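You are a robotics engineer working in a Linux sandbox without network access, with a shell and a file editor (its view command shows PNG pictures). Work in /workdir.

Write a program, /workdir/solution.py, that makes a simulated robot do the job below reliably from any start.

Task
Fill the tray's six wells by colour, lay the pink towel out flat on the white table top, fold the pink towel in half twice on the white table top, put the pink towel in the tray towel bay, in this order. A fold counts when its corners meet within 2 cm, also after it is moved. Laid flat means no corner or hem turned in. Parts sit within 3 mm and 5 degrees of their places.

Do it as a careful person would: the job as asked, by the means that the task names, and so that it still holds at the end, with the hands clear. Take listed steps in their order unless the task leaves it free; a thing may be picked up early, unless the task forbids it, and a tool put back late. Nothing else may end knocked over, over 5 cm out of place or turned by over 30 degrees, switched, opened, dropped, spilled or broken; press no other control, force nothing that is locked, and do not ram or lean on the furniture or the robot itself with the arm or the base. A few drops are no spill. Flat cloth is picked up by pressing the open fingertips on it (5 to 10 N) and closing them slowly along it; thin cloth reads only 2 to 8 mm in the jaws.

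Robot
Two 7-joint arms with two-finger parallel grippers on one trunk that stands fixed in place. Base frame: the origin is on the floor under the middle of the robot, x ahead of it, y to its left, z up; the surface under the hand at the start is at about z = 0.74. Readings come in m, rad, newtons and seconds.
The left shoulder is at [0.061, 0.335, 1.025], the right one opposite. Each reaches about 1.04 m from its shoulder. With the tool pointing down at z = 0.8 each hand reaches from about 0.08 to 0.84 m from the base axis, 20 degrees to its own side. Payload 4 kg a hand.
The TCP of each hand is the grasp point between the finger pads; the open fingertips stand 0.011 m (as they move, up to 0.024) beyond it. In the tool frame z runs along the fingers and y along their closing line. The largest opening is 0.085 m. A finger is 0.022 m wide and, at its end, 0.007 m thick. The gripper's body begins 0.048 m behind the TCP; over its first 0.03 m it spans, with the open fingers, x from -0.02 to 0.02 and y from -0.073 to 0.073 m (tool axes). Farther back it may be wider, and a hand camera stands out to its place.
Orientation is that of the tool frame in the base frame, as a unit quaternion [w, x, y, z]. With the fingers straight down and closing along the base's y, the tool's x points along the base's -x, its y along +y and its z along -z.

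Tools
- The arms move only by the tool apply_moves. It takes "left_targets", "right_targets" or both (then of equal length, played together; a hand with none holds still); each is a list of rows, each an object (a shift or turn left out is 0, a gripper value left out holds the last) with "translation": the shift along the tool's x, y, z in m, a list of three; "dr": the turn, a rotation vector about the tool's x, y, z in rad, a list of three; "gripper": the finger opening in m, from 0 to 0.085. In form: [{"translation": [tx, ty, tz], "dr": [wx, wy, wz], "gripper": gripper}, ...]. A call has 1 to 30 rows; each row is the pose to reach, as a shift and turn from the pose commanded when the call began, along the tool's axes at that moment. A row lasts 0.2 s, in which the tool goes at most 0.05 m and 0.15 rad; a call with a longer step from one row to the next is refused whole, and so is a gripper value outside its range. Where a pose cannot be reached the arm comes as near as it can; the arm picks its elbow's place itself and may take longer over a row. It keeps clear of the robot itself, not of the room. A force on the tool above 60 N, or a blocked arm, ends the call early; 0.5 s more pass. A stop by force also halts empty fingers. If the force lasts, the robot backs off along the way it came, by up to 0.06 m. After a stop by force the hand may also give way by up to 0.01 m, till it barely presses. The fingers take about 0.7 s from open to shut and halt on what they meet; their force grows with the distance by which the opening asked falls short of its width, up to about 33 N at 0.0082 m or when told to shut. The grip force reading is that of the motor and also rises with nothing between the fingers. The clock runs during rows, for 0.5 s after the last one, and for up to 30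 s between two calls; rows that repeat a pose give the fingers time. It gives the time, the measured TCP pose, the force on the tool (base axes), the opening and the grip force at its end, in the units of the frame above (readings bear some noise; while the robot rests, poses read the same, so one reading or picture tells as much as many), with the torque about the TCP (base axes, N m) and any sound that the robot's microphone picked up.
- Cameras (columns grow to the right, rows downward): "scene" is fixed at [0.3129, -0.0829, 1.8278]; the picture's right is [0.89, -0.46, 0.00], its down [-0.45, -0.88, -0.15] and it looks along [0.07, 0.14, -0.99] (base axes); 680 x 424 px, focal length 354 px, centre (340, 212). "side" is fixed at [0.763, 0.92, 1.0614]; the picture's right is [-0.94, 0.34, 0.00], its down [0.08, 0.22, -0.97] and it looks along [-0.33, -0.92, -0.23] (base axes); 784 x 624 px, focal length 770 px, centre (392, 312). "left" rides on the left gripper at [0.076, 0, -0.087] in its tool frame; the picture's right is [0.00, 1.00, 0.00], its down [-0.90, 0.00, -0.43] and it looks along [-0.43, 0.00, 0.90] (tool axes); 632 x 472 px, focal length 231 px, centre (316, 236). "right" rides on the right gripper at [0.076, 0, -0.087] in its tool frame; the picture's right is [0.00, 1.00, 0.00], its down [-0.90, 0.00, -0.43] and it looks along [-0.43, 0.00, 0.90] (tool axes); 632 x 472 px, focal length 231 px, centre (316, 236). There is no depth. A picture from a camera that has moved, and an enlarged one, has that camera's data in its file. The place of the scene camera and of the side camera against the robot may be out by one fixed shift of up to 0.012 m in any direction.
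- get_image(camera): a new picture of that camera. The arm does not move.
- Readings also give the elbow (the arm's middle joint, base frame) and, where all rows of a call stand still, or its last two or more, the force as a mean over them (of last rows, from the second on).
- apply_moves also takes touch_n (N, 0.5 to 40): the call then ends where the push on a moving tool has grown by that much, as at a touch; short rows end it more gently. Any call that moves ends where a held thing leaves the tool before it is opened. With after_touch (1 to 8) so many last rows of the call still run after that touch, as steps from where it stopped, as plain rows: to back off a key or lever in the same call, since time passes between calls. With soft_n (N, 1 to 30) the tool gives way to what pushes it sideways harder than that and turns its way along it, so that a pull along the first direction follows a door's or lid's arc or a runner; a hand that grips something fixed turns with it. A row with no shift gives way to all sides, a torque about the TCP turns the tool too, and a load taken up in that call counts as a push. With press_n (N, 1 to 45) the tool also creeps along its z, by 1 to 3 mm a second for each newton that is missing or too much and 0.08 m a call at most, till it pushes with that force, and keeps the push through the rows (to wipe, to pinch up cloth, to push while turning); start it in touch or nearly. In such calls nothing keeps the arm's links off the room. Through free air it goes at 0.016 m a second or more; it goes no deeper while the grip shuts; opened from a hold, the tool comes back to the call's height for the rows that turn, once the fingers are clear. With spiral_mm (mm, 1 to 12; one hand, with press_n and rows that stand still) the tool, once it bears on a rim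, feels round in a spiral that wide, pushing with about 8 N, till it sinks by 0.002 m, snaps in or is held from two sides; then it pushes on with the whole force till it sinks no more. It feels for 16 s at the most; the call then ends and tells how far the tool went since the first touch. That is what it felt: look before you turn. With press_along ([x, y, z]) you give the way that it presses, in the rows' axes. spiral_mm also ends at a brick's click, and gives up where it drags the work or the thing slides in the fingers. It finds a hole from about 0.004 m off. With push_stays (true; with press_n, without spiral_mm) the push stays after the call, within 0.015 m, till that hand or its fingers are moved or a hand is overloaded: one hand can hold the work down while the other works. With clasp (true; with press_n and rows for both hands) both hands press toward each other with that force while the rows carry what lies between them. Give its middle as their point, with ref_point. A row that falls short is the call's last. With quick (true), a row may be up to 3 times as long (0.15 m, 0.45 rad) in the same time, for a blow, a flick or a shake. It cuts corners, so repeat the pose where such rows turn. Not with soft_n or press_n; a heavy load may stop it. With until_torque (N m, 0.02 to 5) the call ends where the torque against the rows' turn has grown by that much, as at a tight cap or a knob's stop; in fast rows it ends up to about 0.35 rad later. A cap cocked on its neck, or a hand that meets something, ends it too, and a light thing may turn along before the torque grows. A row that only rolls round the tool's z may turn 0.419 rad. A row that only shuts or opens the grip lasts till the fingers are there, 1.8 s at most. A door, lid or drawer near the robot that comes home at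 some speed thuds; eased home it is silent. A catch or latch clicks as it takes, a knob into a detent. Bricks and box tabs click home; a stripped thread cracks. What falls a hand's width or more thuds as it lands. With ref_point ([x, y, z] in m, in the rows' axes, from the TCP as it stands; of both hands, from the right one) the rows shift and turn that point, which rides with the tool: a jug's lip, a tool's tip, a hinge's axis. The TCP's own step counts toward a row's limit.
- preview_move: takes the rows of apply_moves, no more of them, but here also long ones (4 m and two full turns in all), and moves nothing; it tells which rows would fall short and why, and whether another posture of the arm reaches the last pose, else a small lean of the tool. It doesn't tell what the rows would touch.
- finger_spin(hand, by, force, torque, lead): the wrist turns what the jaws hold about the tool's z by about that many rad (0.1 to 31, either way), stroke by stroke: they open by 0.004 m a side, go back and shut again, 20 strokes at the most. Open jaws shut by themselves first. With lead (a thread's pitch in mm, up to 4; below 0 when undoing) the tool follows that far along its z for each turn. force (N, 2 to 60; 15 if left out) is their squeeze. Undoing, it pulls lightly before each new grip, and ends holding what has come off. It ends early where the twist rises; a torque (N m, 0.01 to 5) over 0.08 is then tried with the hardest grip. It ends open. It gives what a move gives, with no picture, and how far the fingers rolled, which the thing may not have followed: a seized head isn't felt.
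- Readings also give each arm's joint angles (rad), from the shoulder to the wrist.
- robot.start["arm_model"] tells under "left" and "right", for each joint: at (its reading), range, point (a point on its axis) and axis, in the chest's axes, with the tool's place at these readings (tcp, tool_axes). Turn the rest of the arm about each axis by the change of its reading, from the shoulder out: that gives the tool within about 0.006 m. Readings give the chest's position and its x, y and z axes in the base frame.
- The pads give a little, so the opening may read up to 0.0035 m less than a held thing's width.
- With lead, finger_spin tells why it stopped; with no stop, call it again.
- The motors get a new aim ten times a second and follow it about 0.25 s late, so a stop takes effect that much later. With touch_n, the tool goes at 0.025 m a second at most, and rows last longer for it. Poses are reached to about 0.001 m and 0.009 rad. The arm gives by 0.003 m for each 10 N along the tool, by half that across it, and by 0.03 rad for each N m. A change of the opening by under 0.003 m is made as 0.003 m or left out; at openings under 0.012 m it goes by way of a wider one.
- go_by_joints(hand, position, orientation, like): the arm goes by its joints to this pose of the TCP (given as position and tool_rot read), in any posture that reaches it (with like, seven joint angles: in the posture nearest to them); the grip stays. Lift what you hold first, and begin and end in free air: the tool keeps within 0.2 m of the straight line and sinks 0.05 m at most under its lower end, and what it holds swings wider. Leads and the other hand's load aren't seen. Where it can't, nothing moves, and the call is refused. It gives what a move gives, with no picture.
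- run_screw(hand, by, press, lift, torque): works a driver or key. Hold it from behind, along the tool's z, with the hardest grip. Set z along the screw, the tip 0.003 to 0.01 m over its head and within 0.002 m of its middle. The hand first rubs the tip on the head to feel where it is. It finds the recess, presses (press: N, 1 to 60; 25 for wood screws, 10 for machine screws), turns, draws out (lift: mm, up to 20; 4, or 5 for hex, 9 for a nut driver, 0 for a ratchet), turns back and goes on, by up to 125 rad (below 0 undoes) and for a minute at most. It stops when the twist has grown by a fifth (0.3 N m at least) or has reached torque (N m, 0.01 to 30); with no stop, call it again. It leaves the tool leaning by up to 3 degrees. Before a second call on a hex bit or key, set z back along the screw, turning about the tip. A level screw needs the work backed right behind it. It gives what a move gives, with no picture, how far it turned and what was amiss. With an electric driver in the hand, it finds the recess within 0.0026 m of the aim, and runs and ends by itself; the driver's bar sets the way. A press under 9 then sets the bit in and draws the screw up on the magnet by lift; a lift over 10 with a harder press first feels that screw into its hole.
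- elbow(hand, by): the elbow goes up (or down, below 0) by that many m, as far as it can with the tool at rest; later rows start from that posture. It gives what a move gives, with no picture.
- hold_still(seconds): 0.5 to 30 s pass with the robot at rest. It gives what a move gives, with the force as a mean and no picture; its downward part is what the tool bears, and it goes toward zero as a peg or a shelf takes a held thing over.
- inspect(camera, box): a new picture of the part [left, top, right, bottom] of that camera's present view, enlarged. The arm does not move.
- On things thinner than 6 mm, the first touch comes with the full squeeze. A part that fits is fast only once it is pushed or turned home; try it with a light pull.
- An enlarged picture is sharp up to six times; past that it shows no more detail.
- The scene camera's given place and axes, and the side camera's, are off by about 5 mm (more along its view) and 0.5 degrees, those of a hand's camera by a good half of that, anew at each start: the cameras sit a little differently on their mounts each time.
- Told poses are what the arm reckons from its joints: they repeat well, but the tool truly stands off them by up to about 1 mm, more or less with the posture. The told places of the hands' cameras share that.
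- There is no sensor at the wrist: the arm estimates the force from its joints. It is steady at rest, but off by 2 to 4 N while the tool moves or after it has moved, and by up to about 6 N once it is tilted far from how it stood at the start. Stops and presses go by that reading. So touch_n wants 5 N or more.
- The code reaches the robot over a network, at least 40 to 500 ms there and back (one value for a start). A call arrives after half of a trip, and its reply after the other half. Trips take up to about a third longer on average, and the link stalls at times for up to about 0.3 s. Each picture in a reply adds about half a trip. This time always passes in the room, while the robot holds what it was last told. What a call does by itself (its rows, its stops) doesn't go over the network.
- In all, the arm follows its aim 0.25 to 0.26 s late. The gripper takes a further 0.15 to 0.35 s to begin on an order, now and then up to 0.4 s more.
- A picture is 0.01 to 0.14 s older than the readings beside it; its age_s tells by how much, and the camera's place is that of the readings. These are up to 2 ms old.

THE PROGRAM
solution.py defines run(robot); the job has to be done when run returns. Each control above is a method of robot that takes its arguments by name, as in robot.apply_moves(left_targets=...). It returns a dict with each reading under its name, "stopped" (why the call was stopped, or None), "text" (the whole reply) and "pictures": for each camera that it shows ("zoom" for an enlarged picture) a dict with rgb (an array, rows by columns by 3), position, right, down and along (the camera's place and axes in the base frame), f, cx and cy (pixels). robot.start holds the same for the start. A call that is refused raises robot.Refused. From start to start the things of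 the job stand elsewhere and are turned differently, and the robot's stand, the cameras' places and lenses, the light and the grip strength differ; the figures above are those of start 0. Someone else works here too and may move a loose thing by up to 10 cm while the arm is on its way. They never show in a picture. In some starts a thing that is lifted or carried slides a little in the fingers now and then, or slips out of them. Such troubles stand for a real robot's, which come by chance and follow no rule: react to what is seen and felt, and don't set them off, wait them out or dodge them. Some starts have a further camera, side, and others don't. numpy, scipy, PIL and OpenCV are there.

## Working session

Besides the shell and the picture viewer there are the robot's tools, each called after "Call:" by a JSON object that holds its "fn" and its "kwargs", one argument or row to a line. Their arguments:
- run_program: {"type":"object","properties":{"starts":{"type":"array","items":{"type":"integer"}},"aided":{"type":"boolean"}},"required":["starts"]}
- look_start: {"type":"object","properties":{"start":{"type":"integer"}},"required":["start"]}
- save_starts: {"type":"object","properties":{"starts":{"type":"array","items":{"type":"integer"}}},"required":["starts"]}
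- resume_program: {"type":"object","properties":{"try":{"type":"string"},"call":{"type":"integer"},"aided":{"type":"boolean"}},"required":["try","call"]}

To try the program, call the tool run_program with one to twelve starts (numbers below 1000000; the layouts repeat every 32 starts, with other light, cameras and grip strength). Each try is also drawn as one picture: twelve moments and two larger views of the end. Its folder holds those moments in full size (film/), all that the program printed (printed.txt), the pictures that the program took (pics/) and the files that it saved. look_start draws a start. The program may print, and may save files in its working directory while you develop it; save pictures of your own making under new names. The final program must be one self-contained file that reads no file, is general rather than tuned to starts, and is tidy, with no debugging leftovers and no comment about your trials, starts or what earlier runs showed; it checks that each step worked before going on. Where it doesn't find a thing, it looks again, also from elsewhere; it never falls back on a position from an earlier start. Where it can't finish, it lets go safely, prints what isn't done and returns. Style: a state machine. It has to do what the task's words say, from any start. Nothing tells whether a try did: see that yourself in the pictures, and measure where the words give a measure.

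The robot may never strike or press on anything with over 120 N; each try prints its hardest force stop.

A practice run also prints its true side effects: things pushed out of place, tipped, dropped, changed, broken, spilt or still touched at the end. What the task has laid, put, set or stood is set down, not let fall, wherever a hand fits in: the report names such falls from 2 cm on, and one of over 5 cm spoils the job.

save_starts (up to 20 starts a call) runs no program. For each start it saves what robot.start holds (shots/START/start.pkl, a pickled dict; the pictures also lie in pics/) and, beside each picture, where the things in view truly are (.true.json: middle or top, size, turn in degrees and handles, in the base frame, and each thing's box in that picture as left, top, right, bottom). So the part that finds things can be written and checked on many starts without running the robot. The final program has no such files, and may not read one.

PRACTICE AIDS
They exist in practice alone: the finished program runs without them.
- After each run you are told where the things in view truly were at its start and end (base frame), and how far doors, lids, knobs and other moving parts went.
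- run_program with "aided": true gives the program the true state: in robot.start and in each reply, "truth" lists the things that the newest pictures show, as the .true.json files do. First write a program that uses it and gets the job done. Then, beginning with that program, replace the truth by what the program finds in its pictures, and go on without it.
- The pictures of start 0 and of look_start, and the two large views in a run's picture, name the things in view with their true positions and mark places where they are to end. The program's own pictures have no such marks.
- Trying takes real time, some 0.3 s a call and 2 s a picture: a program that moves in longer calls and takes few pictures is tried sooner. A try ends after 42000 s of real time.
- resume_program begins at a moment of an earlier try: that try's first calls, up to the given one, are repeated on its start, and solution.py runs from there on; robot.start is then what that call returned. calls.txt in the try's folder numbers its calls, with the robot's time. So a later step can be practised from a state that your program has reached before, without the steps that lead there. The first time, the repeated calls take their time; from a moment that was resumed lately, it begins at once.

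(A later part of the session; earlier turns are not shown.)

```bash
cd /workdir/dev; cat src/60_spread.py
```

```text
# ------------------------------------------------------------------ handling cloth

PINCH_OPENING = 0.040
PINCH_FORCE = 6.5
HOVER = 0.06
EMPTY_JAWS = 0.0015
PATCH = 0.03                                # half the side of a piece of outline that is followed
BEST_WORK_PLACE = np.array([0.49, 0.0])     # where both hands reach all of the towel
FORWARD = np.array([1.0, 0.0])


def tips_at(xy, z, yaw, lean=(0.0, 0.0), opening=0.005):
    """The pose with the fingertips at a place."""
    pose = Pose(at_height(xy, z), yaw, lean)
    return pose.but(by=-pose.rot[:, 2] * tip_length(opening))


def closing_yaw(direction):
    """A yaw at which the jaws close along a level direction."""
    return angle_of(direction) - math.pi / 2


def hand_points(pose):
    """Points on the hand's boxes, for keeping the other hand off them."""
    shares = np.array(list(itertools.product((0, 1), (0, 1), (0, 0.33, 0.67, 1))))
    boxes = hand_boxes(PINCH_OPENING)
    return pose.xyz + (boxes[:, :1] + shares * (boxes[:, 1:] - boxes[:, :1])).reshape(-1, 3) @ pose.rot.T


def together(steps):
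    return {h: [step[h] for step in steps] for h in steps[0]}


def turning(start, end, count=6):
    """Steps from one pair of poses to another in which the hands come no nearer or farther on the way."""
    first, last = ((poses["left"].xyz - poses["right"].xyz)[:2] for poses in (start, end))
    steps = []
    for share in np.linspace(0, 1, count + 1)[1:]:
        step = {h: start[h].towards(end[h], share) for h in HANDS}
        middle = (step["left"].xyz + step["right"].xyz) / 2
        angle = angle_of(first) + share * nearest_turn(angle_of(last) - angle_of(first), 0)
        half = at_height(heading(angle) * ((1 - share) * norm(first) + share * norm(last)) / 2, 0.0)
        steps.append({h: step[h].but(xyz=middle + side * half) for h, side in zip(HANDS, (1, -1))})
    return steps


class ClothHands:
    """Pinching, holding and letting go of cloth, and looking at it."""

    def __init__(self, arms, eyes):
        self.arms, self.eyes = arms, eyes
        self.table_z = eyes.table_z
        self.towel_at = None
        self.latest = None          # the latest relief
        self.top_hem = None         # two spots on the uppermost hem of a fold that has to be undone

    def within_reach(self, paths):
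        return {h: [self.arms.leant_into_reach(h, pose) for pose in path] for h, path in paths.items()}

    def fly(self, goals, height=0.20):
        """Takes empty hands up, across and down to their goals."""
        paths = {}
        for h, goal in goals.items():
            far = norm((goal.xyz - self.arms.aim[h].xyz)[:2]) > 0.08 or self.arms.aim[h].turn_to(goal) > 0.5
            ends = [p.but(z=max(p.xyz[2], self.table_z + (height if far else HOVER))) for p in (self.arms.aim[h], goal)]
            paths[h] = [ends[0].towards(ends[1], k / 5) for k in range(6)] + [goal]
        self.arms.go(self.within_reach(paths))

    def aside(self, hand):
        """The pose of a hand that is out of the way."""
        xy = (0.36, 0.56 if hand == "left" else -0.66)
        yaw = np.clip(self.arms.aim[hand].yaw, *(self.arms.middle_yaw(hand, xy) + np.array([-1.9, 1.9])))
        return Pose(at_height(xy, self.table_z + 0.32), yaw)

    # -- looking

    def facing(self, xy, distance, leans=((0.0, 0.0),)):
        """Poses of the left hand that have a place in the middle of what its camera sees past the
        fingers, one for each lean, and leant further all alike if the arm's reach calls for it."""
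        outward = unit(xy - self.arms.shoulder["left"][:2])
        yaw = nearest_turn(math.pi, self.arms.middle_yaw("left", xy))
        for extra in sorted(np.arange(-0.4, 0.9, 0.04), key=abs):
            poses = [Pose(at_height(xy, self.table_z), yaw, lean + extra * outward) for lean in leans]
            poses = [pose.but(by=-pose.rot @ [0.076 - 0.09 * distance, 0.0, distance - 0.087]) for pose in poses]
            if all(self.arms.reaches("left", pose) for pose in poses):
                return poses
        raise Setback("the left hand cannot look at the towel")

    def towel_bounds(self, view):
        """The corners of a box round the towel, if a view shows it."""
        places = grid((0.12, -0.85), (1.1, 0.7), 0.005)
        patch = largest_patch(plan_map([view], "pink", places, self.table_z + 2 * LAYER) > 0.5)
        return (places[patch].min(0), places[patch].max(0)) if patch.sum() > 200 else None

    def find_towel(self):
        """Looks where the towel was last seen, then over the whole table. Returns a box round it."""
        known = [] if self.towel_at is None else [self.towel_at]
        for xy in known + [np.array(xy) for xy in ((0.62, 0.2), (0.5, -0.15), (0.45, 0.4))]:
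            for _ in range(3):
                self.fly({"left": self.facing(xy, 0.44)[0], "right": self.aside("right")})
                bounds = self.towel_bounds(self.eyes.look("left"))
                if bounds is None:
                    break
                self.towel_at = np.mean(bounds, 0)
                if norm(self.towel_at - xy) < 0.08:
                    return bounds
                xy = self.towel_at
        raise Setback("the towel is not in sight")

    def relief(self):
        """Measures the towel in three enlarged pictures from different places."""
        low, high = self.find_towel()
        low, high = low - 0.025, high + 0.025
        box = at_height(list(itertools.product(*zip(low, high))), self.table_z + LAYER)
        distance = np.clip(1.15 * (high - low).max(), 0.28, 0.44)
        views = []
        for pose in self.facing(self.towel_at, distance, 0.15 * heading(np.radians([0, 120, 240]))):
            self.arms.go({"left": pose})
            views.append(self.eyes.close_up(self.eyes.look("left"), "left", box, margin=0))
        self.latest = Relief(views, low, high, self.table_z)
        keep(self.latest, low, high)
        return self.latest

    # -- choosing poses

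    def leanings(self, hand, spot, yaw, z):
        """The reachable poses with the open fingertips round a spot, each with what its lean costs."""
        options = []
        for roll, pitch in itertools.product((0, 0.17, -0.17, 0.35, -0.35, 0.5, -0.5), (0, 0.12, -0.12, 0.24)):
            pose = tips_at(spot.xy, z, yaw, roll * left_of(spot.inward) + pitch * spot.inward, PINCH_OPENING)
            if self.arms.reaches(hand, pose) and self.arms.reaches(hand, pose.but(by=UP * HOVER)):
                options.append((abs(roll) + 3 * abs(pitch), pose))
        return options

    def apart(self, left, right):
        """Whether the hands, and the arms as seen from above, are clear of each other."""
        arms = [np.linspace(self.arms.shoulder[h], p.xyz - WRIST_TO_TCP * p.rot[:, 2], 12)[:, :2]
                for h, p in zip(HANDS, (left, right))]
        return (norm(arms[0][:, None] - arms[1]).min() > 0.17
                and left.clearance(PINCH_OPENING, hand_points(right)).min() > 0.02
                and right.clearance(PINCH_OPENING, hand_points(left)).min() > 0.02)

    def side_by_side(self, spots, yaws, z):
        """The cost and the poses of the least leaning way to have both hands at their spots."""
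        options = itertools.product(*(self.leanings(h, spots[h], yaws[h], z) for h in HANDS))
        for (a, left), (b, right) in sorted(options, key=lambda o: o[0][0] ** 2 + o[1][0] ** 2)[:120]:
            if self.apart(left, right):
                return a + b, {"left": left, "right": right}
        return math.inf, None

    # -- pinching

    def cover_round(self, hand, xy, half):
        """Maps of where a hand's camera sees cloth round a place, and of where it sees at all."""
        places = at_height(grid(xy - half, xy + half, CELL), self.table_z + LAYER)
        view = self.eyes.close_up(self.eyes.look(hand), hand, places[::10, ::10])
        pixels = view.project(places)
        return view.sample(view.mask("pink"), pixels), view.sees(pixels).astype(np.float32)

    def displacement(self, hand, patch, xy, reach):
        """How far from its place a hand's camera sees the piece of outline that a map of the cloth shows."""
        shown, seen = self.cover_round(hand, xy, PATCH + reach)
        misses = (cv2.matchTemplate(seen - shown, patch, cv2.TM_CCORR) + cv2.matchTemplate(shown, 1 - patch, cv2.TM_CCORR)
                  + 0.1 * cv2.matchTemplate(1 - seen, np.ones_like(patch), cv2.TM_CCORR)) / patch.size
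        offset = np.array(np.unravel_index(misses.argmin(), misses.shape)) * CELL - reach
        note('displacement', hand, offset * 1000, misses.min(), seen.mean())
        if misses.min() > 0.1 or np.abs(offset).max() > reach - 2 * CELL:
            raise Setback("the towel is not where it was")
        return offset

    def nip(self, poses, opening=PINCH_OPENING, force=PINCH_FORCE):
        """Presses the open fingertips on the cloth and closes them along it. Returns the hands that are empty."""
        arms = self.arms
        self.fly({h: pose.but(by=UP * HOVER, grip=opening) for h, pose in poses.items()})
        arms.go({h: pose.but(by=UP * 0.008) for h, pose in poses.items()}, speed=0.15, rest=2)
        idle = {h: np.clip(arms.reading[h + "_force"][2], -1, 3) for h in poses}
        press = force + float(np.mean(list(idle.values())))
        for _ in range(4):
            arms.go({h: arms.aim[h].but() for h in poses}, rest=4, press_n=press)
            if all(arms.reading[h + "_force"][2] - idle[h] > force / 2 for h in poses):
                break
        arms.go({h: arms.aim[h].but(grip=0.0) for h in poses}, press_n=press)
        note('pinched', {h: arms.width(h) for h in poses}, idle)
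        return [h for h in poses if arms.width(h) < EMPTY_JAWS]

    def pinch(self, poses, opening=PINCH_OPENING, force=PINCH_FORCE):
        empty = self.nip(poses, opening, force)
        if empty:
            self.nip({h: poses[h] for h in empty}, opening, 9.5)
        self.check_hold(poses)

    def check_hold(self, hands):
        for hand in hands:
            if self.arms.width(hand) < EMPTY_JAWS:
                raise Setback(f"the {hand} hand has no hold on the towel")

    def let_go(self, hands, opening=PINCH_OPENING):
        self.arms.go({h: self.arms.aim[h].but(grip=opening) for h in hands})
        self.arms.go(self.within_reach({h: [self.arms.aim[h].but(by=UP * HOVER)] for h in hands}))


# ------------------------------------------------------------------ laying the towel flat

class Spreader:
    """The states that open the towel out. It is lifted by the best hem in sight and drawn
    down onto the table, which bares more of its hems, until it is held by two corners."""

    def __init__(self, cloth):
        self.cloth, self.arms = cloth, cloth.arms
        self.table_z = cloth.table_z
        self.place = None           # the middle of the free room on the table
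        self.relief = None
        self.plan = None
        self.missed = []            # places where a pinch has failed since the towel last moved
        self.chance = np.random.default_rng(0)

    def find_room(self, tray):
        self.place = np.array([BEST_WORK_PLACE[0], min(-0.03, tray.top[1] - 0.152 - 0.045 - TOWEL_SIDE / 2)])
        return "look at towel"

    def look(self):
        relief = self.relief = self.cloth.relief()
        in_place = norm(relief.middle - self.place) < 0.07
        note('relief', relief.middle, 'area', relief.area, 'corners', len(relief.corners))
        if in_place and relief.lies_flat():
            return "first fold"
        pairs = [pair for pair in relief.hem_pairs() if all(map(self.untried, pair))][:40:3]
        if self.cloth.top_hem:
            pairs, self.cloth.top_hem = [self.cloth.top_hem], None
        if norm(relief.middle - self.place) < 0.2:
            for pair in pairs:
                self.plan = self.plan_for_two(*pair)
                if self.plan:
                    return "spread by two"
        return "spread by one"

    def untried(self, spot):
        return all(norm(spot.xy - xy) > 0.03 for xy in self.missed)

    def take(self, poses):
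        try:
            self.cloth.pinch(poses)
        except Setback:
            self.missed += [pose.xyz[:2] + 0.02 * pose.rot[:2, 2] for h, pose in poses.items()
                            if not EMPTY_JAWS < self.arms.width(h) < 0.03]
            raise
        self.missed = []

    def plan_for_two(self, a, b):
        """The poses that pinch a hem at two spots and those that set it down, or None."""
        plans = []
        for spots, trail in (({"left": a, "right": b}, FORWARD), ({"left": b, "right": a}, -FORWARD)):
            across = spots["left"].xy - spots["right"].xy
            if unit(across)[1] < -0.5:
                continue
            middle = self.place - (TOWEL_SIDE / 2 - 0.02) * trail
            spare = max(0.0, TOWEL_SIDE - 2 * CORNER_INSET - norm(across)) / 2
            middle = middle + [0, spare * (spots["left"].at_corner - spots["right"].at_corner)]
            ends = {h: Spot(middle + [0, side * norm(across) / 2], trail) for h, side in zip(HANDS, (1, -1))}
            for flips in itertools.product((0, math.pi), repeat=2):
                yaws = {h: nearest_turn(closing_yaw(spots[h].inward) + flip, self.arms.middle_yaw(h, spots[h].xy))
                        for h, flip in zip(HANDS, flips)}
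                end_yaws = {h: yaws[h] + nearest_turn(angle_of(trail) - angle_of(spots[h].inward), 0) for h in HANDS}
                cost, take = self.cloth.side_by_side(spots, yaws, self.table_z + a.height)
                if take:
                    end_cost, put = self.cloth.side_by_side(ends, end_yaws, self.table_z + 2 * LAYER)
                    twist = sum((end_yaws[h] - self.arms.middle_yaw(h, ends[h].xy)) ** 2 for h in HANDS)
                    if put:
                        plans.append((cost + 0.5 * end_cost + 0.03 * twist, take, put, trail, a.at_corner and b.at_corner))
        return min(plans, key=lambda plan: plan[0])[1:] if plans else None

    def by_two(self):
        cloth, arms = self.cloth, self.arms
        take, put, trail, whole_hem = self.plan
        note('two', {h: (p.xyz, round(p.yaw, 2), p.lean) for h, p in take.items()}, trail, whole_hem)
        self.take(take)
        hang = TOWEL_SIDE + (0.02 if whole_hem else 0.08)
        put = {h: pose.but(by=-pose.rot[:, 2] * (tip_length(0.005) - tip_length(PINCH_OPENING))) for h, pose in put.items()}

        def over(back, up):
            return {h: pose.but(by=at_height(back * trail, up)) for h, pose in put.items()}
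        raised = {h: arms.aim[h].but(by=UP * 0.10) for h in HANDS}
        arms.go(cloth.within_reach(together([raised, *turning(raised, over(0.30, hang))])), rest=2)
        cloth.check_hold(HANDS)
        peek('hang')
        arms.go(cloth.within_reach(together(
            [over(0.29, 0.30), *(over(s - 0.02, s) for s in (0.25, 0.19, 0.13, 0.07)), over(-0.006, 0.025), put])), speed=0.2)
        cloth.let_go(HANDS)
        cloth.towel_at = self.place
        return "look at towel"

    def lone_spots(self):
        """Spots for one hand: flat corners, then flat hems, then the outline's far ends."""
        relief = self.relief
        spots = [(0.1 + 0.1 * spot.at_corner, spot) for spot, _ in relief.hem_spots()]
        spots += [(0.0, Spot(xy + 0.016 * inward, inward)) for xy, inward in zip(relief.outline[::8], relief.inward[::8])]
        return [spot for _, spot in sorted(
            spots, key=lambda s: -s[0] - norm(s[1].xy - relief.middle) - 0.03 * self.chance.random())]

    def by_one(self):
        cloth, arms = self.cloth, self.arms
        for spot in filter(self.untried, self.lone_spots()):
            jaws = spot.xy + np.outer(np.linspace(0, 0.024, 9), spot.inward)
            z = self.table_z + max(LAYER, np.median(self.relief.value(self.relief.height, jaws)))
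            options = [(cost + 0.1 * abs(yaw - arms.middle_yaw(h, spot.xy)), h, pose) for h in HANDS
                       for yaw in [nearest_turn(closing_yaw(spot.inward), arms.middle_yaw(h, spot.xy), math.pi)]
                       for cost, pose in cloth.leanings(h, spot, yaw, z)]
            if options:
                break
        else:
            self.missed = []
            raise Setback("the towel is out of reach")
        _, hand, take = min(options, key=lambda option: option[0])
        note('one', hand, take.xyz, take.lean, spot.at_corner)
        other = HANDS[hand == "left"]
        cloth.fly({other: cloth.aside(other)})
        self.take({hand: take})
        ends = [(self.place - 0.17 * trail, trail) for trail in heading(np.radians([-35, 35, 145, 215]))]
        xy, trail = min(ends, key=lambda end: abs(take.yaw + nearest_turn(angle_of(end[1]) - angle_of(spot.inward), 0)
                                                  - arms.middle_yaw(hand, end[0]))
                        + 3 * norm(end[0] - arms.shoulder[hand][:2]))
        yaw = take.yaw + nearest_turn(angle_of(trail) - angle_of(spot.inward), 0)
        put = tips_at(xy, self.table_z + 2 * LAYER, yaw)

        def over(back, up):
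            return put.but(by=at_height(back * trail, up))
        start = arms.aim[hand]
        lifted = [start.but(by=at_height(0.25 * up * unit(self.place - spot.xy) * [0, 1], up)) for up in (0.1, 0.2, 0.3, 0.42)]
        arms.go(cloth.within_reach({hand: lifted + [lifted[-1].towards(over(0.36, 0.44), k / 4) for k in range(1, 5)]}), rest=2)
        cloth.check_hold([hand])
        peek('hang')
        arms.go(cloth.within_reach({hand: [over(0.35, 0.39), *(over(s - 0.02, s) for s in (0.31, 0.25, 0.19, 0.13, 0.07)),
                                           over(-0.006, 0.025), put]}), speed=0.2)
        cloth.let_go([hand])
        cloth.towel_at = self.place
        return "look at towel"

    def put_down(self):
        """After a setback: lowers whatever is still held onto the table and lets go."""
        arms, cloth = self.arms, self.cloth
        held = [h for h in HANDS if arms.opening[h] == 0]
        if held:
            middle = np.mean([arms.aim[h].xyz for h in held], 0)
            if middle[2] > self.table_z + 0.08 and any(arms.width(h) >= EMPTY_JAWS for h in held):
                shift = self.place - middle[:2]
                arms.move(cloth.within_reach({h: [arms.aim[h].but(by=at_height(shift, 0.0)), arms.aim[h].but(
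                    z=self.table_z + 0.06, by=at_height(shift - 0.1 * FORWARD, 0.0))] for h in held}), speed=0.2)
            cloth.let_go(held)
        return "look at towel"
```

```bash
cd /workdir/dev; cat src/70_fold.py src/90_job.py
```

```text
# ------------------------------------------------------------------ folding and stowing the towel

SIDES = {"left": 1, "right": -1}
CREASE_X = 0.45         # where the first fold's crease is set down
# In the second fold the inner layer goes round a smaller bend than the outer one and ends up
# further out. The first fold is laid askew, so that each end of the towel takes half of that.
FAN = 0.017
SKEW = 0.0075
PAIR_LIMIT = 0.0145     # for the two corners of an end, as they will lie after the second fold
CORNER_LIMIT = 0.018    # for any two corners of the packet
LAYINGS = 4             # of the upper layer, in one first fold

TOP_INSET, TOP_SIDE_INSET = 0.004, 0.016                            # the pinch on the upper layer
PEEL = ((0.10, 0.115), (0.15, 0.12), (0.18, 0.10))
LAY = ((0.15, 0.122), (0.11, 0.118), (0.075, 0.098), (0.047, 0.064), (0.031, 0.024))
END_INSET, END_OPENING, END_LANDING = 0.039, 0.046, 0.058           # the pinch on two layers
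STACK_INSET, STACK_OPENING = 0.035, 0.050                           # the pinch on four layers
SIDE_INSET = 0.050
END_APEX = (0.100, 0.108)                                           # along the strip and above the table
ONE_LAYER, TWO_LAYERS, FOUR_LAYERS = 0.0049, 0.0075, 0.0125         # bounds of the jaws' readings


def arc(start, end, apex, shares):
    """Places on half an ellipse from one place up and over to another."""
    shares = np.asarray(shares)[:, None]
    return start + (end - start) * (1 - np.cos(shares * math.pi)) / 2 + UP * apex * np.sin(shares * math.pi)


class Folder:
    """The states that fold the towel and put it in the bay. The first fold makes a strip that
    runs along to_left and is open towards to_far."""

    def __init__(self, cloth):
        self.cloth, self.arms, self.eyes = cloth, cloth.arms, cloth.eyes
        self.table_z = cloth.table_z
        self.to_left = self.to_far = None
        self.under = self.over = None   # the corners of the strip's layers, by side
        self.inset = None               # of the pinch on the upper layer, by side
        self.layings = 0
        self.stack = None               # the middle of the packet's four corners

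    def take_bearings(self, corners):
        self.to_left = unit(corners[1] - corners[0] + corners[2] - corners[3])
        self.to_far = -left_of(self.to_left)

    def first_fold(self, place):
        """Both hands lift the towel by its middle line and draw it down onto the table, crease first."""
        cloth, arms = self.cloth, self.arms
        corners = cloth.latest.oblong()[0]
        self.take_bearings(corners)
        ident(corners)
        spots = {"left": corners[1:3].mean(0) - 0.04 * self.to_left, "right": corners[::3].mean(0) + 0.04 * self.to_left}
        yaws = {h: nearest_turn(closing_yaw(self.to_far), arms.middle_yaw(h, spots[h]), math.pi) for h in HANDS}
        cloth.pinch({h: arms.leant_into_reach(h, tips_at(spots[h], self.table_z + LAYER, yaws[h], opening=PINCH_OPENING))
                     for h in HANDS})
        half = norm(spots["left"] - spots["right"]) / 2

        def over(back, up, lean=0.5):
            return {h: tips_at((CREASE_X + back, place[1] + side * half), self.table_z + up,
                               yaws[h] - angle_of(self.to_far), lean * FORWARD) for h, side in SIDES.items()}
        lift = [{h: tips_at(spots[h], self.table_z + up, yaws[h]) for h in HANDS} for up in (0.10, 0.18)]
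        arms.go(cloth.within_reach(together([*lift, *turning(lift[-1], over(0.17, 0.18), 4)])), rest=4)
        cloth.check_hold(HANDS)
        arms.go(cloth.within_reach(together(
            [over(*at) for at in ((0.16, 0.14), (0.09, 0.10), (0.06, 0.085), (0.02, 0.05), (0.0, 0.028))])), speed=0.12)
        arms.go({h: arms.aim[h].but(grip=0.026, by=UP * 0.004) for h in HANDS})
        arms.go(cloth.within_reach(together([self.withdrawn(HANDS, 0.03), over(-0.03, 0.14, 0.3)])))
        cloth.towel_at = np.array([CREASE_X + 0.07, place[1]])
        return "check first fold"

    def withdrawn(self, hands, distance):
        return {h: self.arms.aim[h].but(by=-distance * self.arms.aim[h].rot[:, 2]) for h in hands}

    def check_first(self):
        """Sees that the towel is a strip."""
        cloth = self.cloth
        relief = cloth.relief()
        corners, bulge, dent = relief.oblong()
        sides = norm(np.roll(corners, -1, 0) - corners)
        note('strip?', sides * 1000, bulge * 1000, dent * 1000, [relief.share_above(k * LAYER) for k in (1.5, 3, 4, 5)])
        if np.abs(sides - TOWEL_SIDE / np.array([1, 2, 1, 2])).max() > 0.04 or max(bulge, dent) > 0.025:
            raise Setback("the first fold has gone wrong")
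        self.take_bearings(corners)
        self.under, self.over = None, {"left": corners[1], "right": corners[0]}
        self.inset, self.layings = dict.fromkeys(HANDS, TOP_INSET), 0
        if not self.eyes.mount["right"].any():
            self.set_right_camera(corners[1])
        return "compare corners"

    def set_right_camera(self, corner):
        """Both cameras look at the left corner from the same place; the right one is set to agree with the left."""
        cloth, seen = self.cloth, {}
        for hand, other in (HANDS, HANDS[::-1]):
            cloth.fly({other: cloth.aside(other)})
            cloth.fly({hand: self.at_corner("left", corner, 0.045, 0.082, hand=hand).but(grip=PINCH_OPENING)})
            seen[hand] = self.top_corner("left", corner, 2, hand=hand)
        error = at_height(seen["right"] - seen["left"], 0.0)
        note('right camera', error * 1000)
        if norm(error) < 0.01:
            self.eyes.mount["right"][:3] -= error @ self.eyes.whole["right"].told_axes

    def outward(self, end):
        """The ways that the two hems face at the open corner of an end."""
        return np.array([SIDES[end] * self.to_left, self.to_far])

    def at_corner(self, end, corner, inset, up, opening=0.005, hand=None):
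        """The pose with the fingertips inside an open corner and the camera outside it."""
        hand, outward = hand or end, self.outward(end)
        yaw = nearest_turn(angle_of(-outward[0]), self.arms.middle_yaw(hand, corner))
        return self.arms.leant_into_reach(hand, tips_at(
            corner - [TOP_SIDE_INSET, inset] @ outward, self.table_z + up, yaw, opening=opening))

    def watching(self, end, corner):
        return self.at_corner(end, corner, 0.045, 0.082)

    def top_corner(self, end, guess, layers, reach=0.03, hand=None):
        """The corner of the uppermost layer near a place."""
        hand, z = hand or end, self.table_z + layers * LAYER
        view = self.eyes.close_up(self.eyes.look(hand), hand, at_height(guess + np.outer([-reach - 0.015, reach], [1, 1]), z))
        found = [xy for xy, share in layer_corners(view, guess, self.outward(end), z, reach) if share > 0.75]
        found = hook(end, view, guess, self.outward(end), layers, reach, found)
        if not found:
            raise Setback("a corner of the towel is not where it should be")
        return found[0]

    def pair_offsets(self):
        """From the lower layer's corner to the upper one's at each end, as they will lie after the second fold."""
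        left, right = (self.outward(h) @ (self.over[h] - self.under[h]) for h in HANDS)
        return left + [FAN, 0.0], right

    def mark_top_hem(self, right, left, layers):
        """Tells the spreader by which hem, from a corner to the left, it can undo the folds."""
        inset = [CORNER_INSET, HEM_INSET]
        self.cloth.top_hem = (Spot(right - inset @ self.outward("right"), -self.to_far, True, layers * LAYER),
                              Spot(left - inset @ self.outward("left"), -self.to_far, layers == 2, layers * LAYER))

    def compare_corners(self):
        self.cloth.fly({h: self.watching(h, self.over[h]).but(grip=PINCH_OPENING) for h in HANDS})
        self.over = {h: self.top_corner(h, self.over[h], 2) for h in HANDS}
        if self.under:
            note('pairs', np.array(self.pair_offsets()) * 1000)
            if norm(self.pair_offsets()).max() < PAIR_LIMIT:
                return "second fold"
        if self.layings >= LAYINGS:
            self.mark_top_hem(self.over["right"], self.over["left"], 2)
            raise Setback("the first fold's corners do not meet")
        return "match corners"

    def match_corners(self):
        """Both hands lift the upper layer's corners, see the lower ones, and lay them on these."""
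        cloth, arms = self.cloth, self.arms
        self.layings += 1
        self.under = None
        cloth.nip({h: self.at_corner(h, self.over[h], self.inset[h], 2 * LAYER, PINCH_OPENING) for h in HANDS})
        tell('pinched1')
        amiss = {h: (arms.width(h) < EMPTY_JAWS) - (arms.width(h) > ONE_LAYER) for h in HANDS}
        if any(amiss.values()):
            self.inset = {h: self.inset[h] + 0.004 * amiss[h] for h in HANDS}
            cloth.let_go(HANDS, 0.05)
            return "compare corners"
        arms.go({h: [self.at_corner(h, self.over[h], self.inset[h] + 0.005, 0.04), self.watching(h, self.over[h])]
                 for h in HANDS}, speed=0.15, rest=1)
        cloth.check_hold(HANDS)
        under = {h: self.top_corner(h, self.over[h] + 0.005 * self.to_far, 1) for h in HANDS}
        span = norm(self.over["left"] - self.over["right"])
        self.to_left = unit(under["left"] - under["right"])
        self.to_far = -left_of(self.to_left)
        middle = (under["left"] + under["right"]) / 2 - SKEW * self.to_left
        along = unit(TOWEL_SIDE * self.to_left + 2 * SKEW * self.to_far)
        goals = {h: middle + side * span / 2 * along for h, side in SIDES.items()}
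        arms.go({h: [self.at_corner(h, goals[h], *at) for at in PEEL] for h in HANDS}, speed=0.15)
        arms.go({h: [self.at_corner(h, goals[h], *at) for at in LAY] for h in HANDS}, speed=0.1)
        cloth.check_hold(HANDS)
        note('laying', goals)
        tell('held1')
        arms.go({h: arms.aim[h].but(grip=0.05) for h in HANDS})
        arms.go(cloth.within_reach(together([self.withdrawn(HANDS, 0.05)])))
        self.under, self.over = under, goals
        return "compare corners"

    def second_fold(self):
        """The right hand turns the left end over onto the right end and strokes it smooth."""
        cloth, arms = self.cloth, self.arms
        left, right = ((self.under[h] + self.over[h]) / 2 for h in HANDS)
        to_left = self.to_left = unit(left - right)
        to_far = self.to_far = -left_of(to_left)
        start = left - END_INSET * to_left - SIDE_INSET * to_far
        yaw = nearest_turn(closing_yaw(to_left), arms.middle_yaw("right", start), math.pi)

        def tips(xyz, lean=0.0):
            return arms.leant_into_reach("right", tips_at(xyz, xyz[2], yaw, lean * to_left))
        low = at_height(start, self.table_z + 2 * LAYER)
        top = at_height(start - END_APEX[0] * to_left, self.table_z + END_APEX[1])
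        cloth.fly({"left": cloth.aside("left"), "right": tips(top).but(grip=END_OPENING)})
        patch = cloth.cover_round("right", right, PATCH)[0]
        cloth.pinch({"right": arms.leant_into_reach("right", tips_at(low, low[2], yaw, opening=END_OPENING))}, END_OPENING, 7.5)
        tell('pinched2')
        if arms.width("right") < TWO_LAYERS:
            raise Setback("the pinch has not caught both layers")
        rise = arc(low, at_height(2 * top - low, low[2]), top[2] - low[2], np.arange(1, 7) / 12)
        arms.go({"right": [tips(xyz) for xyz in rise]}, speed=0.2, rest=1)
        cloth.check_hold(["right"])
        self.stack = right + cloth.displacement("right", patch, right, 0.036)
        tell('top2')
        end = at_height(self.stack - SIDE_INSET * to_far + END_LANDING * to_left, self.table_z + 0.035)
        note('fold2', 'stack', self.stack, 'start', start, 'end', end)
        fall = arc(at_height(2 * top - end, end[2]), end, top[2] - end[2], np.arange(7, 13) / 12)
        arms.go({"right": [tips(xyz, 0.96 * min(1.0, k / 5)) for k, xyz in enumerate(fall, 1)]}, speed=0.2)
        cloth.check_hold(["right"])
        tell('held2')
        arms.go({"right": arms.aim["right"].but(by=UP * 0.004, grip=0.030)})

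        def stroke(along, up):
            return tips(at_height(end[:2] + along * to_left + 0.012 * to_far, self.table_z + up))
        arms.go({"right": [self.withdrawn(["right"], 0.05)["right"], stroke(-0.05, 0.12)]})
        tell('open2')
        arms.go({"right": [stroke(0.055, 0.10).but(grip=0.0), stroke(0.055, 0.031)]}, speed=0.15)
        arms.go({"right": [stroke(0.035, 0.027), stroke(-0.005, 0.027), stroke(-0.03, 0.031), stroke(-0.045, 0.10)]}, speed=0.08)
        tell('end2')
        cloth.towel_at = self.stack + 0.075 * (to_left - to_far)
        return "check second fold"

    def check_second(self):
        """Sees that the four corners meet and that the towel is a square packet."""
        cloth = self.cloth
        cloth.fly({"right": self.watching("right", self.stack).but(grip=PINCH_OPENING)})
        outward = self.outward("right")
        corner = self.top_corner("right", self.stack, 4)
        top = outward @ (corner - self.stack)
        upper, lower = self.pair_offsets()
        corners = np.array([-lower / 2, lower / 2, top, top + upper])
        gap = norm(corners[:, None] - corners).max()
        note('packet corners', corners * 1000, gap * 1000)
        relief = cloth.relief()
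        outline, bulge, dent = relief.oblong()
        sides = norm(np.roll(outline, -1, 0) - outline)
        note('packet?', sides * 1000, bulge * 1000, dent * 1000, [relief.share_above(k * LAYER) for k in (3, 5, 6, 7)])
        if hook2(gap) > CORNER_LIMIT or np.abs(sides - TOWEL_SIDE / 2).max() > 0.04:
            self.mark_top_hem(corner, corner + 0.14 * self.to_left, 4)
            raise Setback("the second fold's corners do not meet")
        return "stow"

    def stow(self, tray):
        """One hand takes all four layers next to the corners and draws the packet down into the bay."""
        cloth, arms, relief = self.cloth, self.arms, self.cloth.latest
        start = self.stack + STACK_INSET * self.to_left - SIDE_INSET * self.to_far
        trail = tray.rot[:2, 1]
        turn = nearest_turn(angle_of(trail) - angle_of(self.to_left), 0)
        bay = tray.place([0.0, BAY_SHIFT])[:2]
        end = bay + (turn_about(UP * turn) @ at_height(start - relief.middle, 0.0))[:2] + 0.015 * trail
        hand = min(HANDS, key=lambda h: max(norm(xy - arms.shoulder[h][:2]) for xy in (start, end + 0.05 * trail)))
        other = HANDS[hand == "left"]
        yaw = nearest_turn(closing_yaw(self.to_left), arms.middle_yaw(hand, (start + end) / 2), math.pi)
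        cloth.fly({other: cloth.aside(other)})
        cloth.pinch({hand: arms.leant_into_reach(hand, tips_at(start, self.table_z + 4 * LAYER, yaw, opening=STACK_OPENING))},
                    STACK_OPENING, 7.5)
        tell('pinched3')
        if arms.width(hand) < FOUR_LAYERS:
            raise Setback("the pinch has not caught all four layers")
        floor = self.table_z + TRAY_FLOOR
        lift = [tips_at(start + d * self.to_left, self.table_z + z, yaw) for d, z in ((0.03, 0.08), (0.07, 0.175))]
        lay = [tips_at(end + d * trail, floor + z, yaw + turn)
               for d, z in ((0.09, 0.17), (0.09, 0.118), (0.057, 0.089), (0.012, 0.06), (-0.012, 0.047), (0.0, 0.012))]
        arms.go(cloth.within_reach({hand: lift + [lift[-1].towards(lay[0], k / 4) for k in range(1, 5)]}), speed=0.18, rest=2)
        cloth.check_hold([hand])
        tell('carried')
        arms.go(cloth.within_reach({hand: lay[1:]}), speed=0.12)
        arms.go({hand: arms.aim[hand].but(grip=STACK_OPENING)}, press_n=5)
        arms.go(cloth.within_reach({hand: [arms.aim[hand].but(by=UP * 0.08)]}))
        tell('stowed')
        cloth.towel_at = bay
        return "check bay"

    def check_bay(self):
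        self.cloth.relief()
        return "done"


# ------------------------------------------------------------------ the state machine

class Job:
    def __init__(self, robot):
        self.arms = Arms(robot)
        self.eyes = Eyes(robot, self.arms)
        self.wells = wells = WellFiller(self.arms, self.eyes)
        self.cloth = ClothHands(self.arms, self.eyes)
        self.spreader = spreader = Spreader(self.cloth)
        self.folder = folder = Folder(self.cloth)
        # state: (what it does, the state that follows a setback, how often it may be entered)
        self.states = {
            "prepare": (self.prepare, "prepare", 2),
            "locate tray": (wells.locate_tray, "locate tray", 4),
            "survey": (wells.survey, "survey", 10),
            "choose": (wells.choose, "survey", 25),
            "approach": (wells.approach, "survey", 30),
            "grasp": (wells.grasp, "let go", 20),
            "carry": (wells.carry, "let go", 20),
            "insert": (wells.insert, "let go", 20),
            "release": (wells.release, "survey", 15),
            "check wells": (wells.check, "survey", 6),
            "find room": (lambda: spreader.find_room(wells.tray), "find room", 3),
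            "look at towel": (spreader.look, "look at towel", 60),
            "spread by one": (spreader.by_one, "put down", 40),
            "spread by two": (spreader.by_two, "put down", 40),
            "put down": (spreader.put_down, "look at towel", 20),
            "first fold": (lambda: folder.first_fold(spreader.place), "put down", 6),
            "check first fold": (folder.check_first, "look at towel", 6),
            "compare corners": (folder.compare_corners, "look at towel", 30),
            "match corners": (folder.match_corners, "put down", 25),
            "second fold": (folder.second_fold, "put down", 6),
            "check second fold": (folder.check_second, "look at towel", 6),
            "stow": (lambda: folder.stow(wells.tray), "put down", 6),
            "check bay": (folder.check_bay, "done", 6),
            "let go": (self.let_go, "survey", 10),
        }

    def prepare(self):
        """Brings both arms into their easy posture, the right one out of the way."""
        for hand, xy in (("right", (0.40, -0.45)), ("left", (0.45, 0.30))):
            self.arms.swing(hand, Pose(at_height(xy, TABLE_Z + 0.30), self.arms.middle_yaw(hand, xy)))
        return "locate tray"

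    def let_go(self):
        arms = self.arms
        arms.grip("left", min(FULL_OPEN, arms.width("left") + 0.01))
        self.wells.held = None
        return "survey"

    def run(self, state="prepare"):
        visits = dict.fromkeys(self.states, 0)
        while state != "done":
            action, after_setback, allowed = self.states[state]
            visits[state] += 1
            if visits[state] > allowed:
                print("given up in", state)
                return
            note('==', state, self.wells.target)
            try:
                state = action()
            except Setback as setback:
                print(f"{state}: {setback}")
                state = after_setback
```

```bash
cd /workdir/dev; cat dbg.py; echo ------; cat e43.py; echo ------; cat e44.py; echo -----; cat e42.py; echo ----; cat r1.py; cat build.py; cat res.sh
```

```text
np.set_printoptions(precision=4, suppress=True, linewidth=200)
ROBOT = None
import builtins
def print(*a, **k):
    with open('log.txt', 'a') as f: builtins.print(*a, **k, file=f)
def note(*a):
    print(f"[{JOB.arms.reading['time']:6.1f}]", *[round(float(x), 4) if isinstance(x, (float, np.floating)) else x for x in a])
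class Spy:
    def __init__(self, robot):
        self._r = robot; self.start = robot.start; self.Refused = robot.Refused; self.truth = {}; self.n = 0; self.aided = 'truth' in robot.start
        self._see(robot.start)
    def _see(self, r):
        for t in r.get('truth', []) or []: self.truth[t['name']] = t
    def __getattr__(self, name):
        def call(**k):
            r = getattr(self._r, name)(**k); self.n += 1; self._see(r)
            snd = [l for l in r['text'].split('\n') if 'sound' in l.lower() or 'heard' in l.lower()]
            if snd: print('   SOUND', self.n, snd)
            if r.get('stopped') and 'as much as was asked' not in r['stopped']: print('   STOP', self.n, r['stopped'])
            if 'out of reach' in r['text']: print('   REACH', self.n, [l for l in r['text'].split('\n') if 'out of reach' in l])
            return r
        return call
def terr(part):
    t = [v for k, v in ROBOT.truth.items() if k.startswith(part.kind.colour)]
    if not t: return ''
    t = t[0]
    return 'err ' + str(((part.at(part.kind.height / 2) - t['centre']) * 1000).round(1)) + (' TILT %s' % t['tilt'] if t['tilt'] else '')
import pickle, time
NK = 0
def plain(o):
    if isinstance(o, View): return dict(rgb=np.clip(o.raw, 0, 255).astype(np.uint8), f=o.f, cx=o.centre[0], cy=o.centre[1], position=o.place, right=o.axes[:, 0], down=o.axes[:, 1], along=o.axes[:, 2], white=o.white, hidden=np.packbits(o.hidden > 0))
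    if isinstance(o, Tray): return dict(top=o.top, rot=o.rot, wells=o.wells)
    if isinstance(o, list): return [plain(x) for x in o]
    return o
_vinit = View.__init__
def _vi(self, picture, *a, **k):
    _vinit(self, picture, *a, **k); self.raw = picture['rgb']
View.__init__ = _vi
def stash(tag, **things):
    global NK
    NK += 1
    if ROBOT.aided: ROBOT.get_image(camera='scene')
    things = {k: plain(v) for k, v in things.items()}
    things.update(truth=dict(ROBOT.truth), call=ROBOT.n, ids=dict(IDS), mount=JOB.eyes.mount, tray_=plain(JOB.wells.tray), place=JOB.spreader.place, folder={k: v for k, v in vars(JOB.folder).items() if k not in ('cloth', 'arms', 'eyes')})
    pickle.dump(things, open(f'k{NK:02d}_{tag}.pkl', 'wb'))
    t = ROBOT.truth.get('pink towel')
    print('   KEEP', NK, tag, 'call', ROBOT.n, t and t['lies_open'])
def keep(relief, low, high):
    stash('relief', views=relief.views, low=low, high=high)
def peek(tag):
    if 'side' in ROBOT.start['pictures']: ROBOT.get_image(camera='side')
def tell(tag):
    if ROBOT.aided:
        ROBOT.get_image(camera='scene')
        r = JOB.arms.reading
        print('   TELL', tag, ROBOT.n, ' '.join(f'{k} {v[0]*1000:.0f} {v[1]*1000:.0f} {v[2]*1000-740:.0f}' for k, v in TC().items()), '|', *[f"{r[h + '_position'][0]*1000:.0f} {r[h + '_position'][1]*1000:.0f} w{r[h + '_grip_width']*1000:.1f}" for h in HANDS])
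USE_TRUTH = True
IDS = {}
def ident(corners):
    if ROBOT.aided:
        c = np.array(ROBOT.truth['pink towel']['own_corners'])
        IDS.update(zip(('Tr', 'Tl', 'Bl', 'Br'), norm(c[None, :, :2] - corners[:, None]).argmin(1).tolist()))
def TC():
    return {k: np.array(ROBOT.truth['pink towel']['own_corners'][i]) for k, i in IDS.items()}
def hook2(gap): return gap
def hook(hand, view, guess, outward, layers, reach, found):
    stash('corner', views=[view], hand=hand, guess=guess, outward=outward, layers=layers, reach=reach, found=found)
    if not ROBOT.aided: return found
    true = TC()['Bl' if layers == 4 else 'BT'[layers - 1] + hand[0]]
    print('   HOOK', hand, layers, 'true-guess', (outward @ (true[:2] - guess) * 1000).round(1), 'z', true[2], 'found-true', [(outward @ (f - true[:2]) * 1000).round(1) for f in found])
    if USE_TRUTH and (not found or norm(found[0] - true[:2]) > 0.007):
        print('   VISION MISS'); return [true[:2]]
    return found
def revive(path):
    d = pickle.load(open(path, 'rb'))
    JOB.eyes.mount.update(d['mount']); JOB.wells.tray = Tray(**d['tray_']); JOB.spreader.place = d['place']
    IDS.update(d.get('ids', {}))
    JOB.wells.seated = {c: np.eye(3) for c in KINDS}
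    for h in HANDS: JOB.arms.opening[h] = JOB.arms.width(h)
    for k, v in d.get('folder', {}).items(): setattr(JOB.folder, k, v)
    if 'low' in d:
        views = []
        for p in d['views']:
            v = View(p, p['white']); v.hidden = np.unpackbits(p['hidden'])[:v.height * v.width].reshape(v.height, v.width) * np.uint8(255); views.append(v)
        JOB.cloth.latest = Relief(views, d['low'], d['high'], 0.74); JOB.cloth.towel_at = JOB.cloth.latest.middle
------
def begin(robot):
    global JOB, ROBOT
    import glob
    ROBOT = Spy(robot)
    JOB = Job(ROBOT)
    ROBOT.get_image(camera='scene')
    c = np.array(ROBOT.truth['pink towel']['own_corners'])
    for f in CANDS:
        d = pickle.load(open(glob.glob('/workdir/runs/' + f + '_*')[0], 'rb'))
        if np.abs(np.array(d['truth']['pink towel']['own_corners']) - c).max() < 0.004:
            revive(glob.glob('/workdir/runs/' + f + '_*')[0]); note('revived', f); break
    JOB.cloth.fly({'left': JOB.cloth.aside('left')})
    JOB.arms.swing('right', Pose([0.5, -0.3, 1.0], -math.pi))
def rep(tag):
    ROBOT.get_image(camera='scene'); f = JOB.folder
    c = TC(); P = np.array([f.outward('right') @ c[k][:2] for k in ('Br', 'Tr', 'Bl', 'Tl')]) * 1000
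    g = norm(P[:, None] - P).max(); Q = P - P[:2].mean(0)
    note(tag.ljust(8), 'GAP %.0f' % g, 'dR', (Q[1] - Q[0]).round(), 'dL', (Q[3] - Q[2]).round(), 'mean', Q[2:].mean(0).round(), 'z', [round(c[k][2] * 1000 - 740) for k in ('Br', 'Tr', 'Tl', 'Bl')], 'at', P.mean(0).round())
    return c
def variant(V):
    n = int(open('/workdir/dev/counter').read()); open('/workdir/dev/counter', 'w').write(str(n + 1))
    note('VARIANT', n, V[n % len(V)]); return V[n % len(V)]
def shot(tag, xy, half=0.15, cam='scene'):
    if cam not in ROBOT.start['pictures']: return
    v = JOB.eyes.close_up(JOB.eyes.look(cam), cam, at_height(np.asarray(xy) + half * np.array([[1, 1], [1, -1], [-1, 1], [-1, -1]]), 0.77), 0)
    im = v.raw[..., ::-1]; h, w = im.shape[:2]
    cv2.imwrite('s%03d_%s.png' % (ROBOT.n, tag), im[:, (w - h) // 2:(w + h) // 2])
def stow_x(inset, side, angle, opening, force, back=0.012, lean=0.0, press=5, hand='right'):
    f, cloth, arms, tray, tz = JOB.folder, JOB.cloth, JOB.arms, JOB.wells.tray, 0.74
    c = rep('before'); mid = np.mean([v[:2] for v in c.values()], 0)
    start = mid + inset * f.to_left - side * f.to_far
    middle = mid + 0.078 * (f.to_left - f.to_far)
    close = heading(angle_of(f.to_left) + angle); body = unit(middle - start)
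    turn = nearest_turn(angle_of(tray.rot[:2, 1]) - angle_of(f.to_left), 0)
    bay = tray.place([0.0, BAY_SHIFT])[:2]; trail = heading(angle_of(body) + turn)
    end = bay - norm(middle - start) * trail + 0.01 * trail
    k = (norm(middle - start) + 0.078 * np.abs(f.outward('right') @ body).sum()) / 0.15
    yaw = nearest_turn(closing_yaw(close), arms.middle_yaw(hand, (start + end) / 2), math.pi)
    cloth.nip({hand: arms.leant_into_reach(hand, tips_at(start, tz + 4 * LAYER, yaw, opening=opening))}, opening, force)
    note('w', arms.width(hand), 'k', k); rep('pinched')
    floor = tz + TRAY_FLOOR
    lift = [tips_at(start + d * k * body, tz + z * k, yaw) for d, z in ((0.03, 0.08), (0.07, 0.19))]
    lay = [tips_at(end + d * trail, floor + z, yaw + turn, -ln * trail) for d, z, ln in
           ((0.095 * k, 0.185 * k, 0), (0.095 * k, 0.125 * k, 0), (0.06 * k, 0.092 * k, 0), (0.012, 0.066, lean / 2), (-back, 0.052, lean), (0.0, 0.014, lean))]
    arms.go(cloth.within_reach({hand: lift + [lift[-1].towards(lay[0], j / 4) for j in range(1, 5)]}), speed=0.18, rest=2)
    shot('hang', end + 0.09 * trail, 0.14, 'side')
    arms.go(cloth.within_reach({hand: lay[1:]}), speed=0.12); rep('down')
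    arms.go({hand: arms.aim[hand].but(grip=opening)}, **(dict(press_n=press) if press else {}))
    arms.go(cloth.within_reach({hand: [arms.aim[hand].but(by=UP * 0.08)]}))
    rep('RESULT'); cloth.fly({hand: Pose([0.5, -0.25, 1.0], yaw)}); shot('end', bay, 0.11)
------
CANDS = ['053_start5/k16', '051_start18/k04']
def run(robot):
    begin(robot)
    stow_x(*variant([(0.040, 0.05, 0, 0.06, 9, 0.02), (0.040, 0.025, 0, 0.06, 9, 0.02), (0.03, 0.03, 0.785, 0.06, 9, 0.02), (0.037, 0.037, 0.785, 0.07, 9, 0.02)]))
-----
CYCLES = 0
def hook2(gap):
    global CYCLES, END_LANDING, END_APEX
    CYCLES += 1
    note('PARAMS', END_LANDING, END_APEX)
    END_LANDING = 0.058 + RNG.choice([-0.006, 0, 0.006]); END_APEX = [(0.1, 0.108), (0.108, 0.118), (0.12, 0.11)][RNG.integers(3)]
    return 1.0 if CYCLES < 3 and JOB.arms.reading['time'] < 900 else 0.0
def run(robot):
    global JOB, ROBOT, RNG
    ROBOT = Spy(robot)
    RNG = np.random.default_rng(int(robot.start['left_position'][0] * 1e5))
    JOB = Job(ROBOT)
    look = JOB.states['look at towel']
    JOB.states['look at towel'] = (lambda: look[0]() if JOB.arms.reading['time'] < 1250 else 'done',) + look[1:]
    JOB.run()
    print('calls', ROBOT.n)
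----
def run(robot):
    global JOB, ROBOT
    ROBOT = Spy(robot)
    JOB = Job(ROBOT)
    JOB.run()
    print('calls', ROBOT.n)
import glob,sys
src=''.join(open(f).read() for f in sorted(glob.glob('/workdir/dev/src/*.py')))
open('/workdir/dev/sol.py','w').write(src)
if len(sys.argv)>1:
    open('/workdir/solution.py','w').write(src+''.join('\n\n'+open('/workdir/dev/'+a).read() for a in sys.argv[1:] if a!='final'))
# usage: res.sh run kNN state  -> builds a resume program, prints the call number
f=$(ls /workdir/runs/$1/$2_*.pkl)
cat > /workdir/dev/r2.py <<EOT
def run(robot):
    global JOB, ROBOT
    ROBOT = Spy(robot)
    JOB = Job(ROBOT)
    revive('$f')
    $4
    JOB.run('$3')
    print('calls', ROBOT.n)
EOT
cd /workdir/dev; python3 build.py dbg.py r2.py
```

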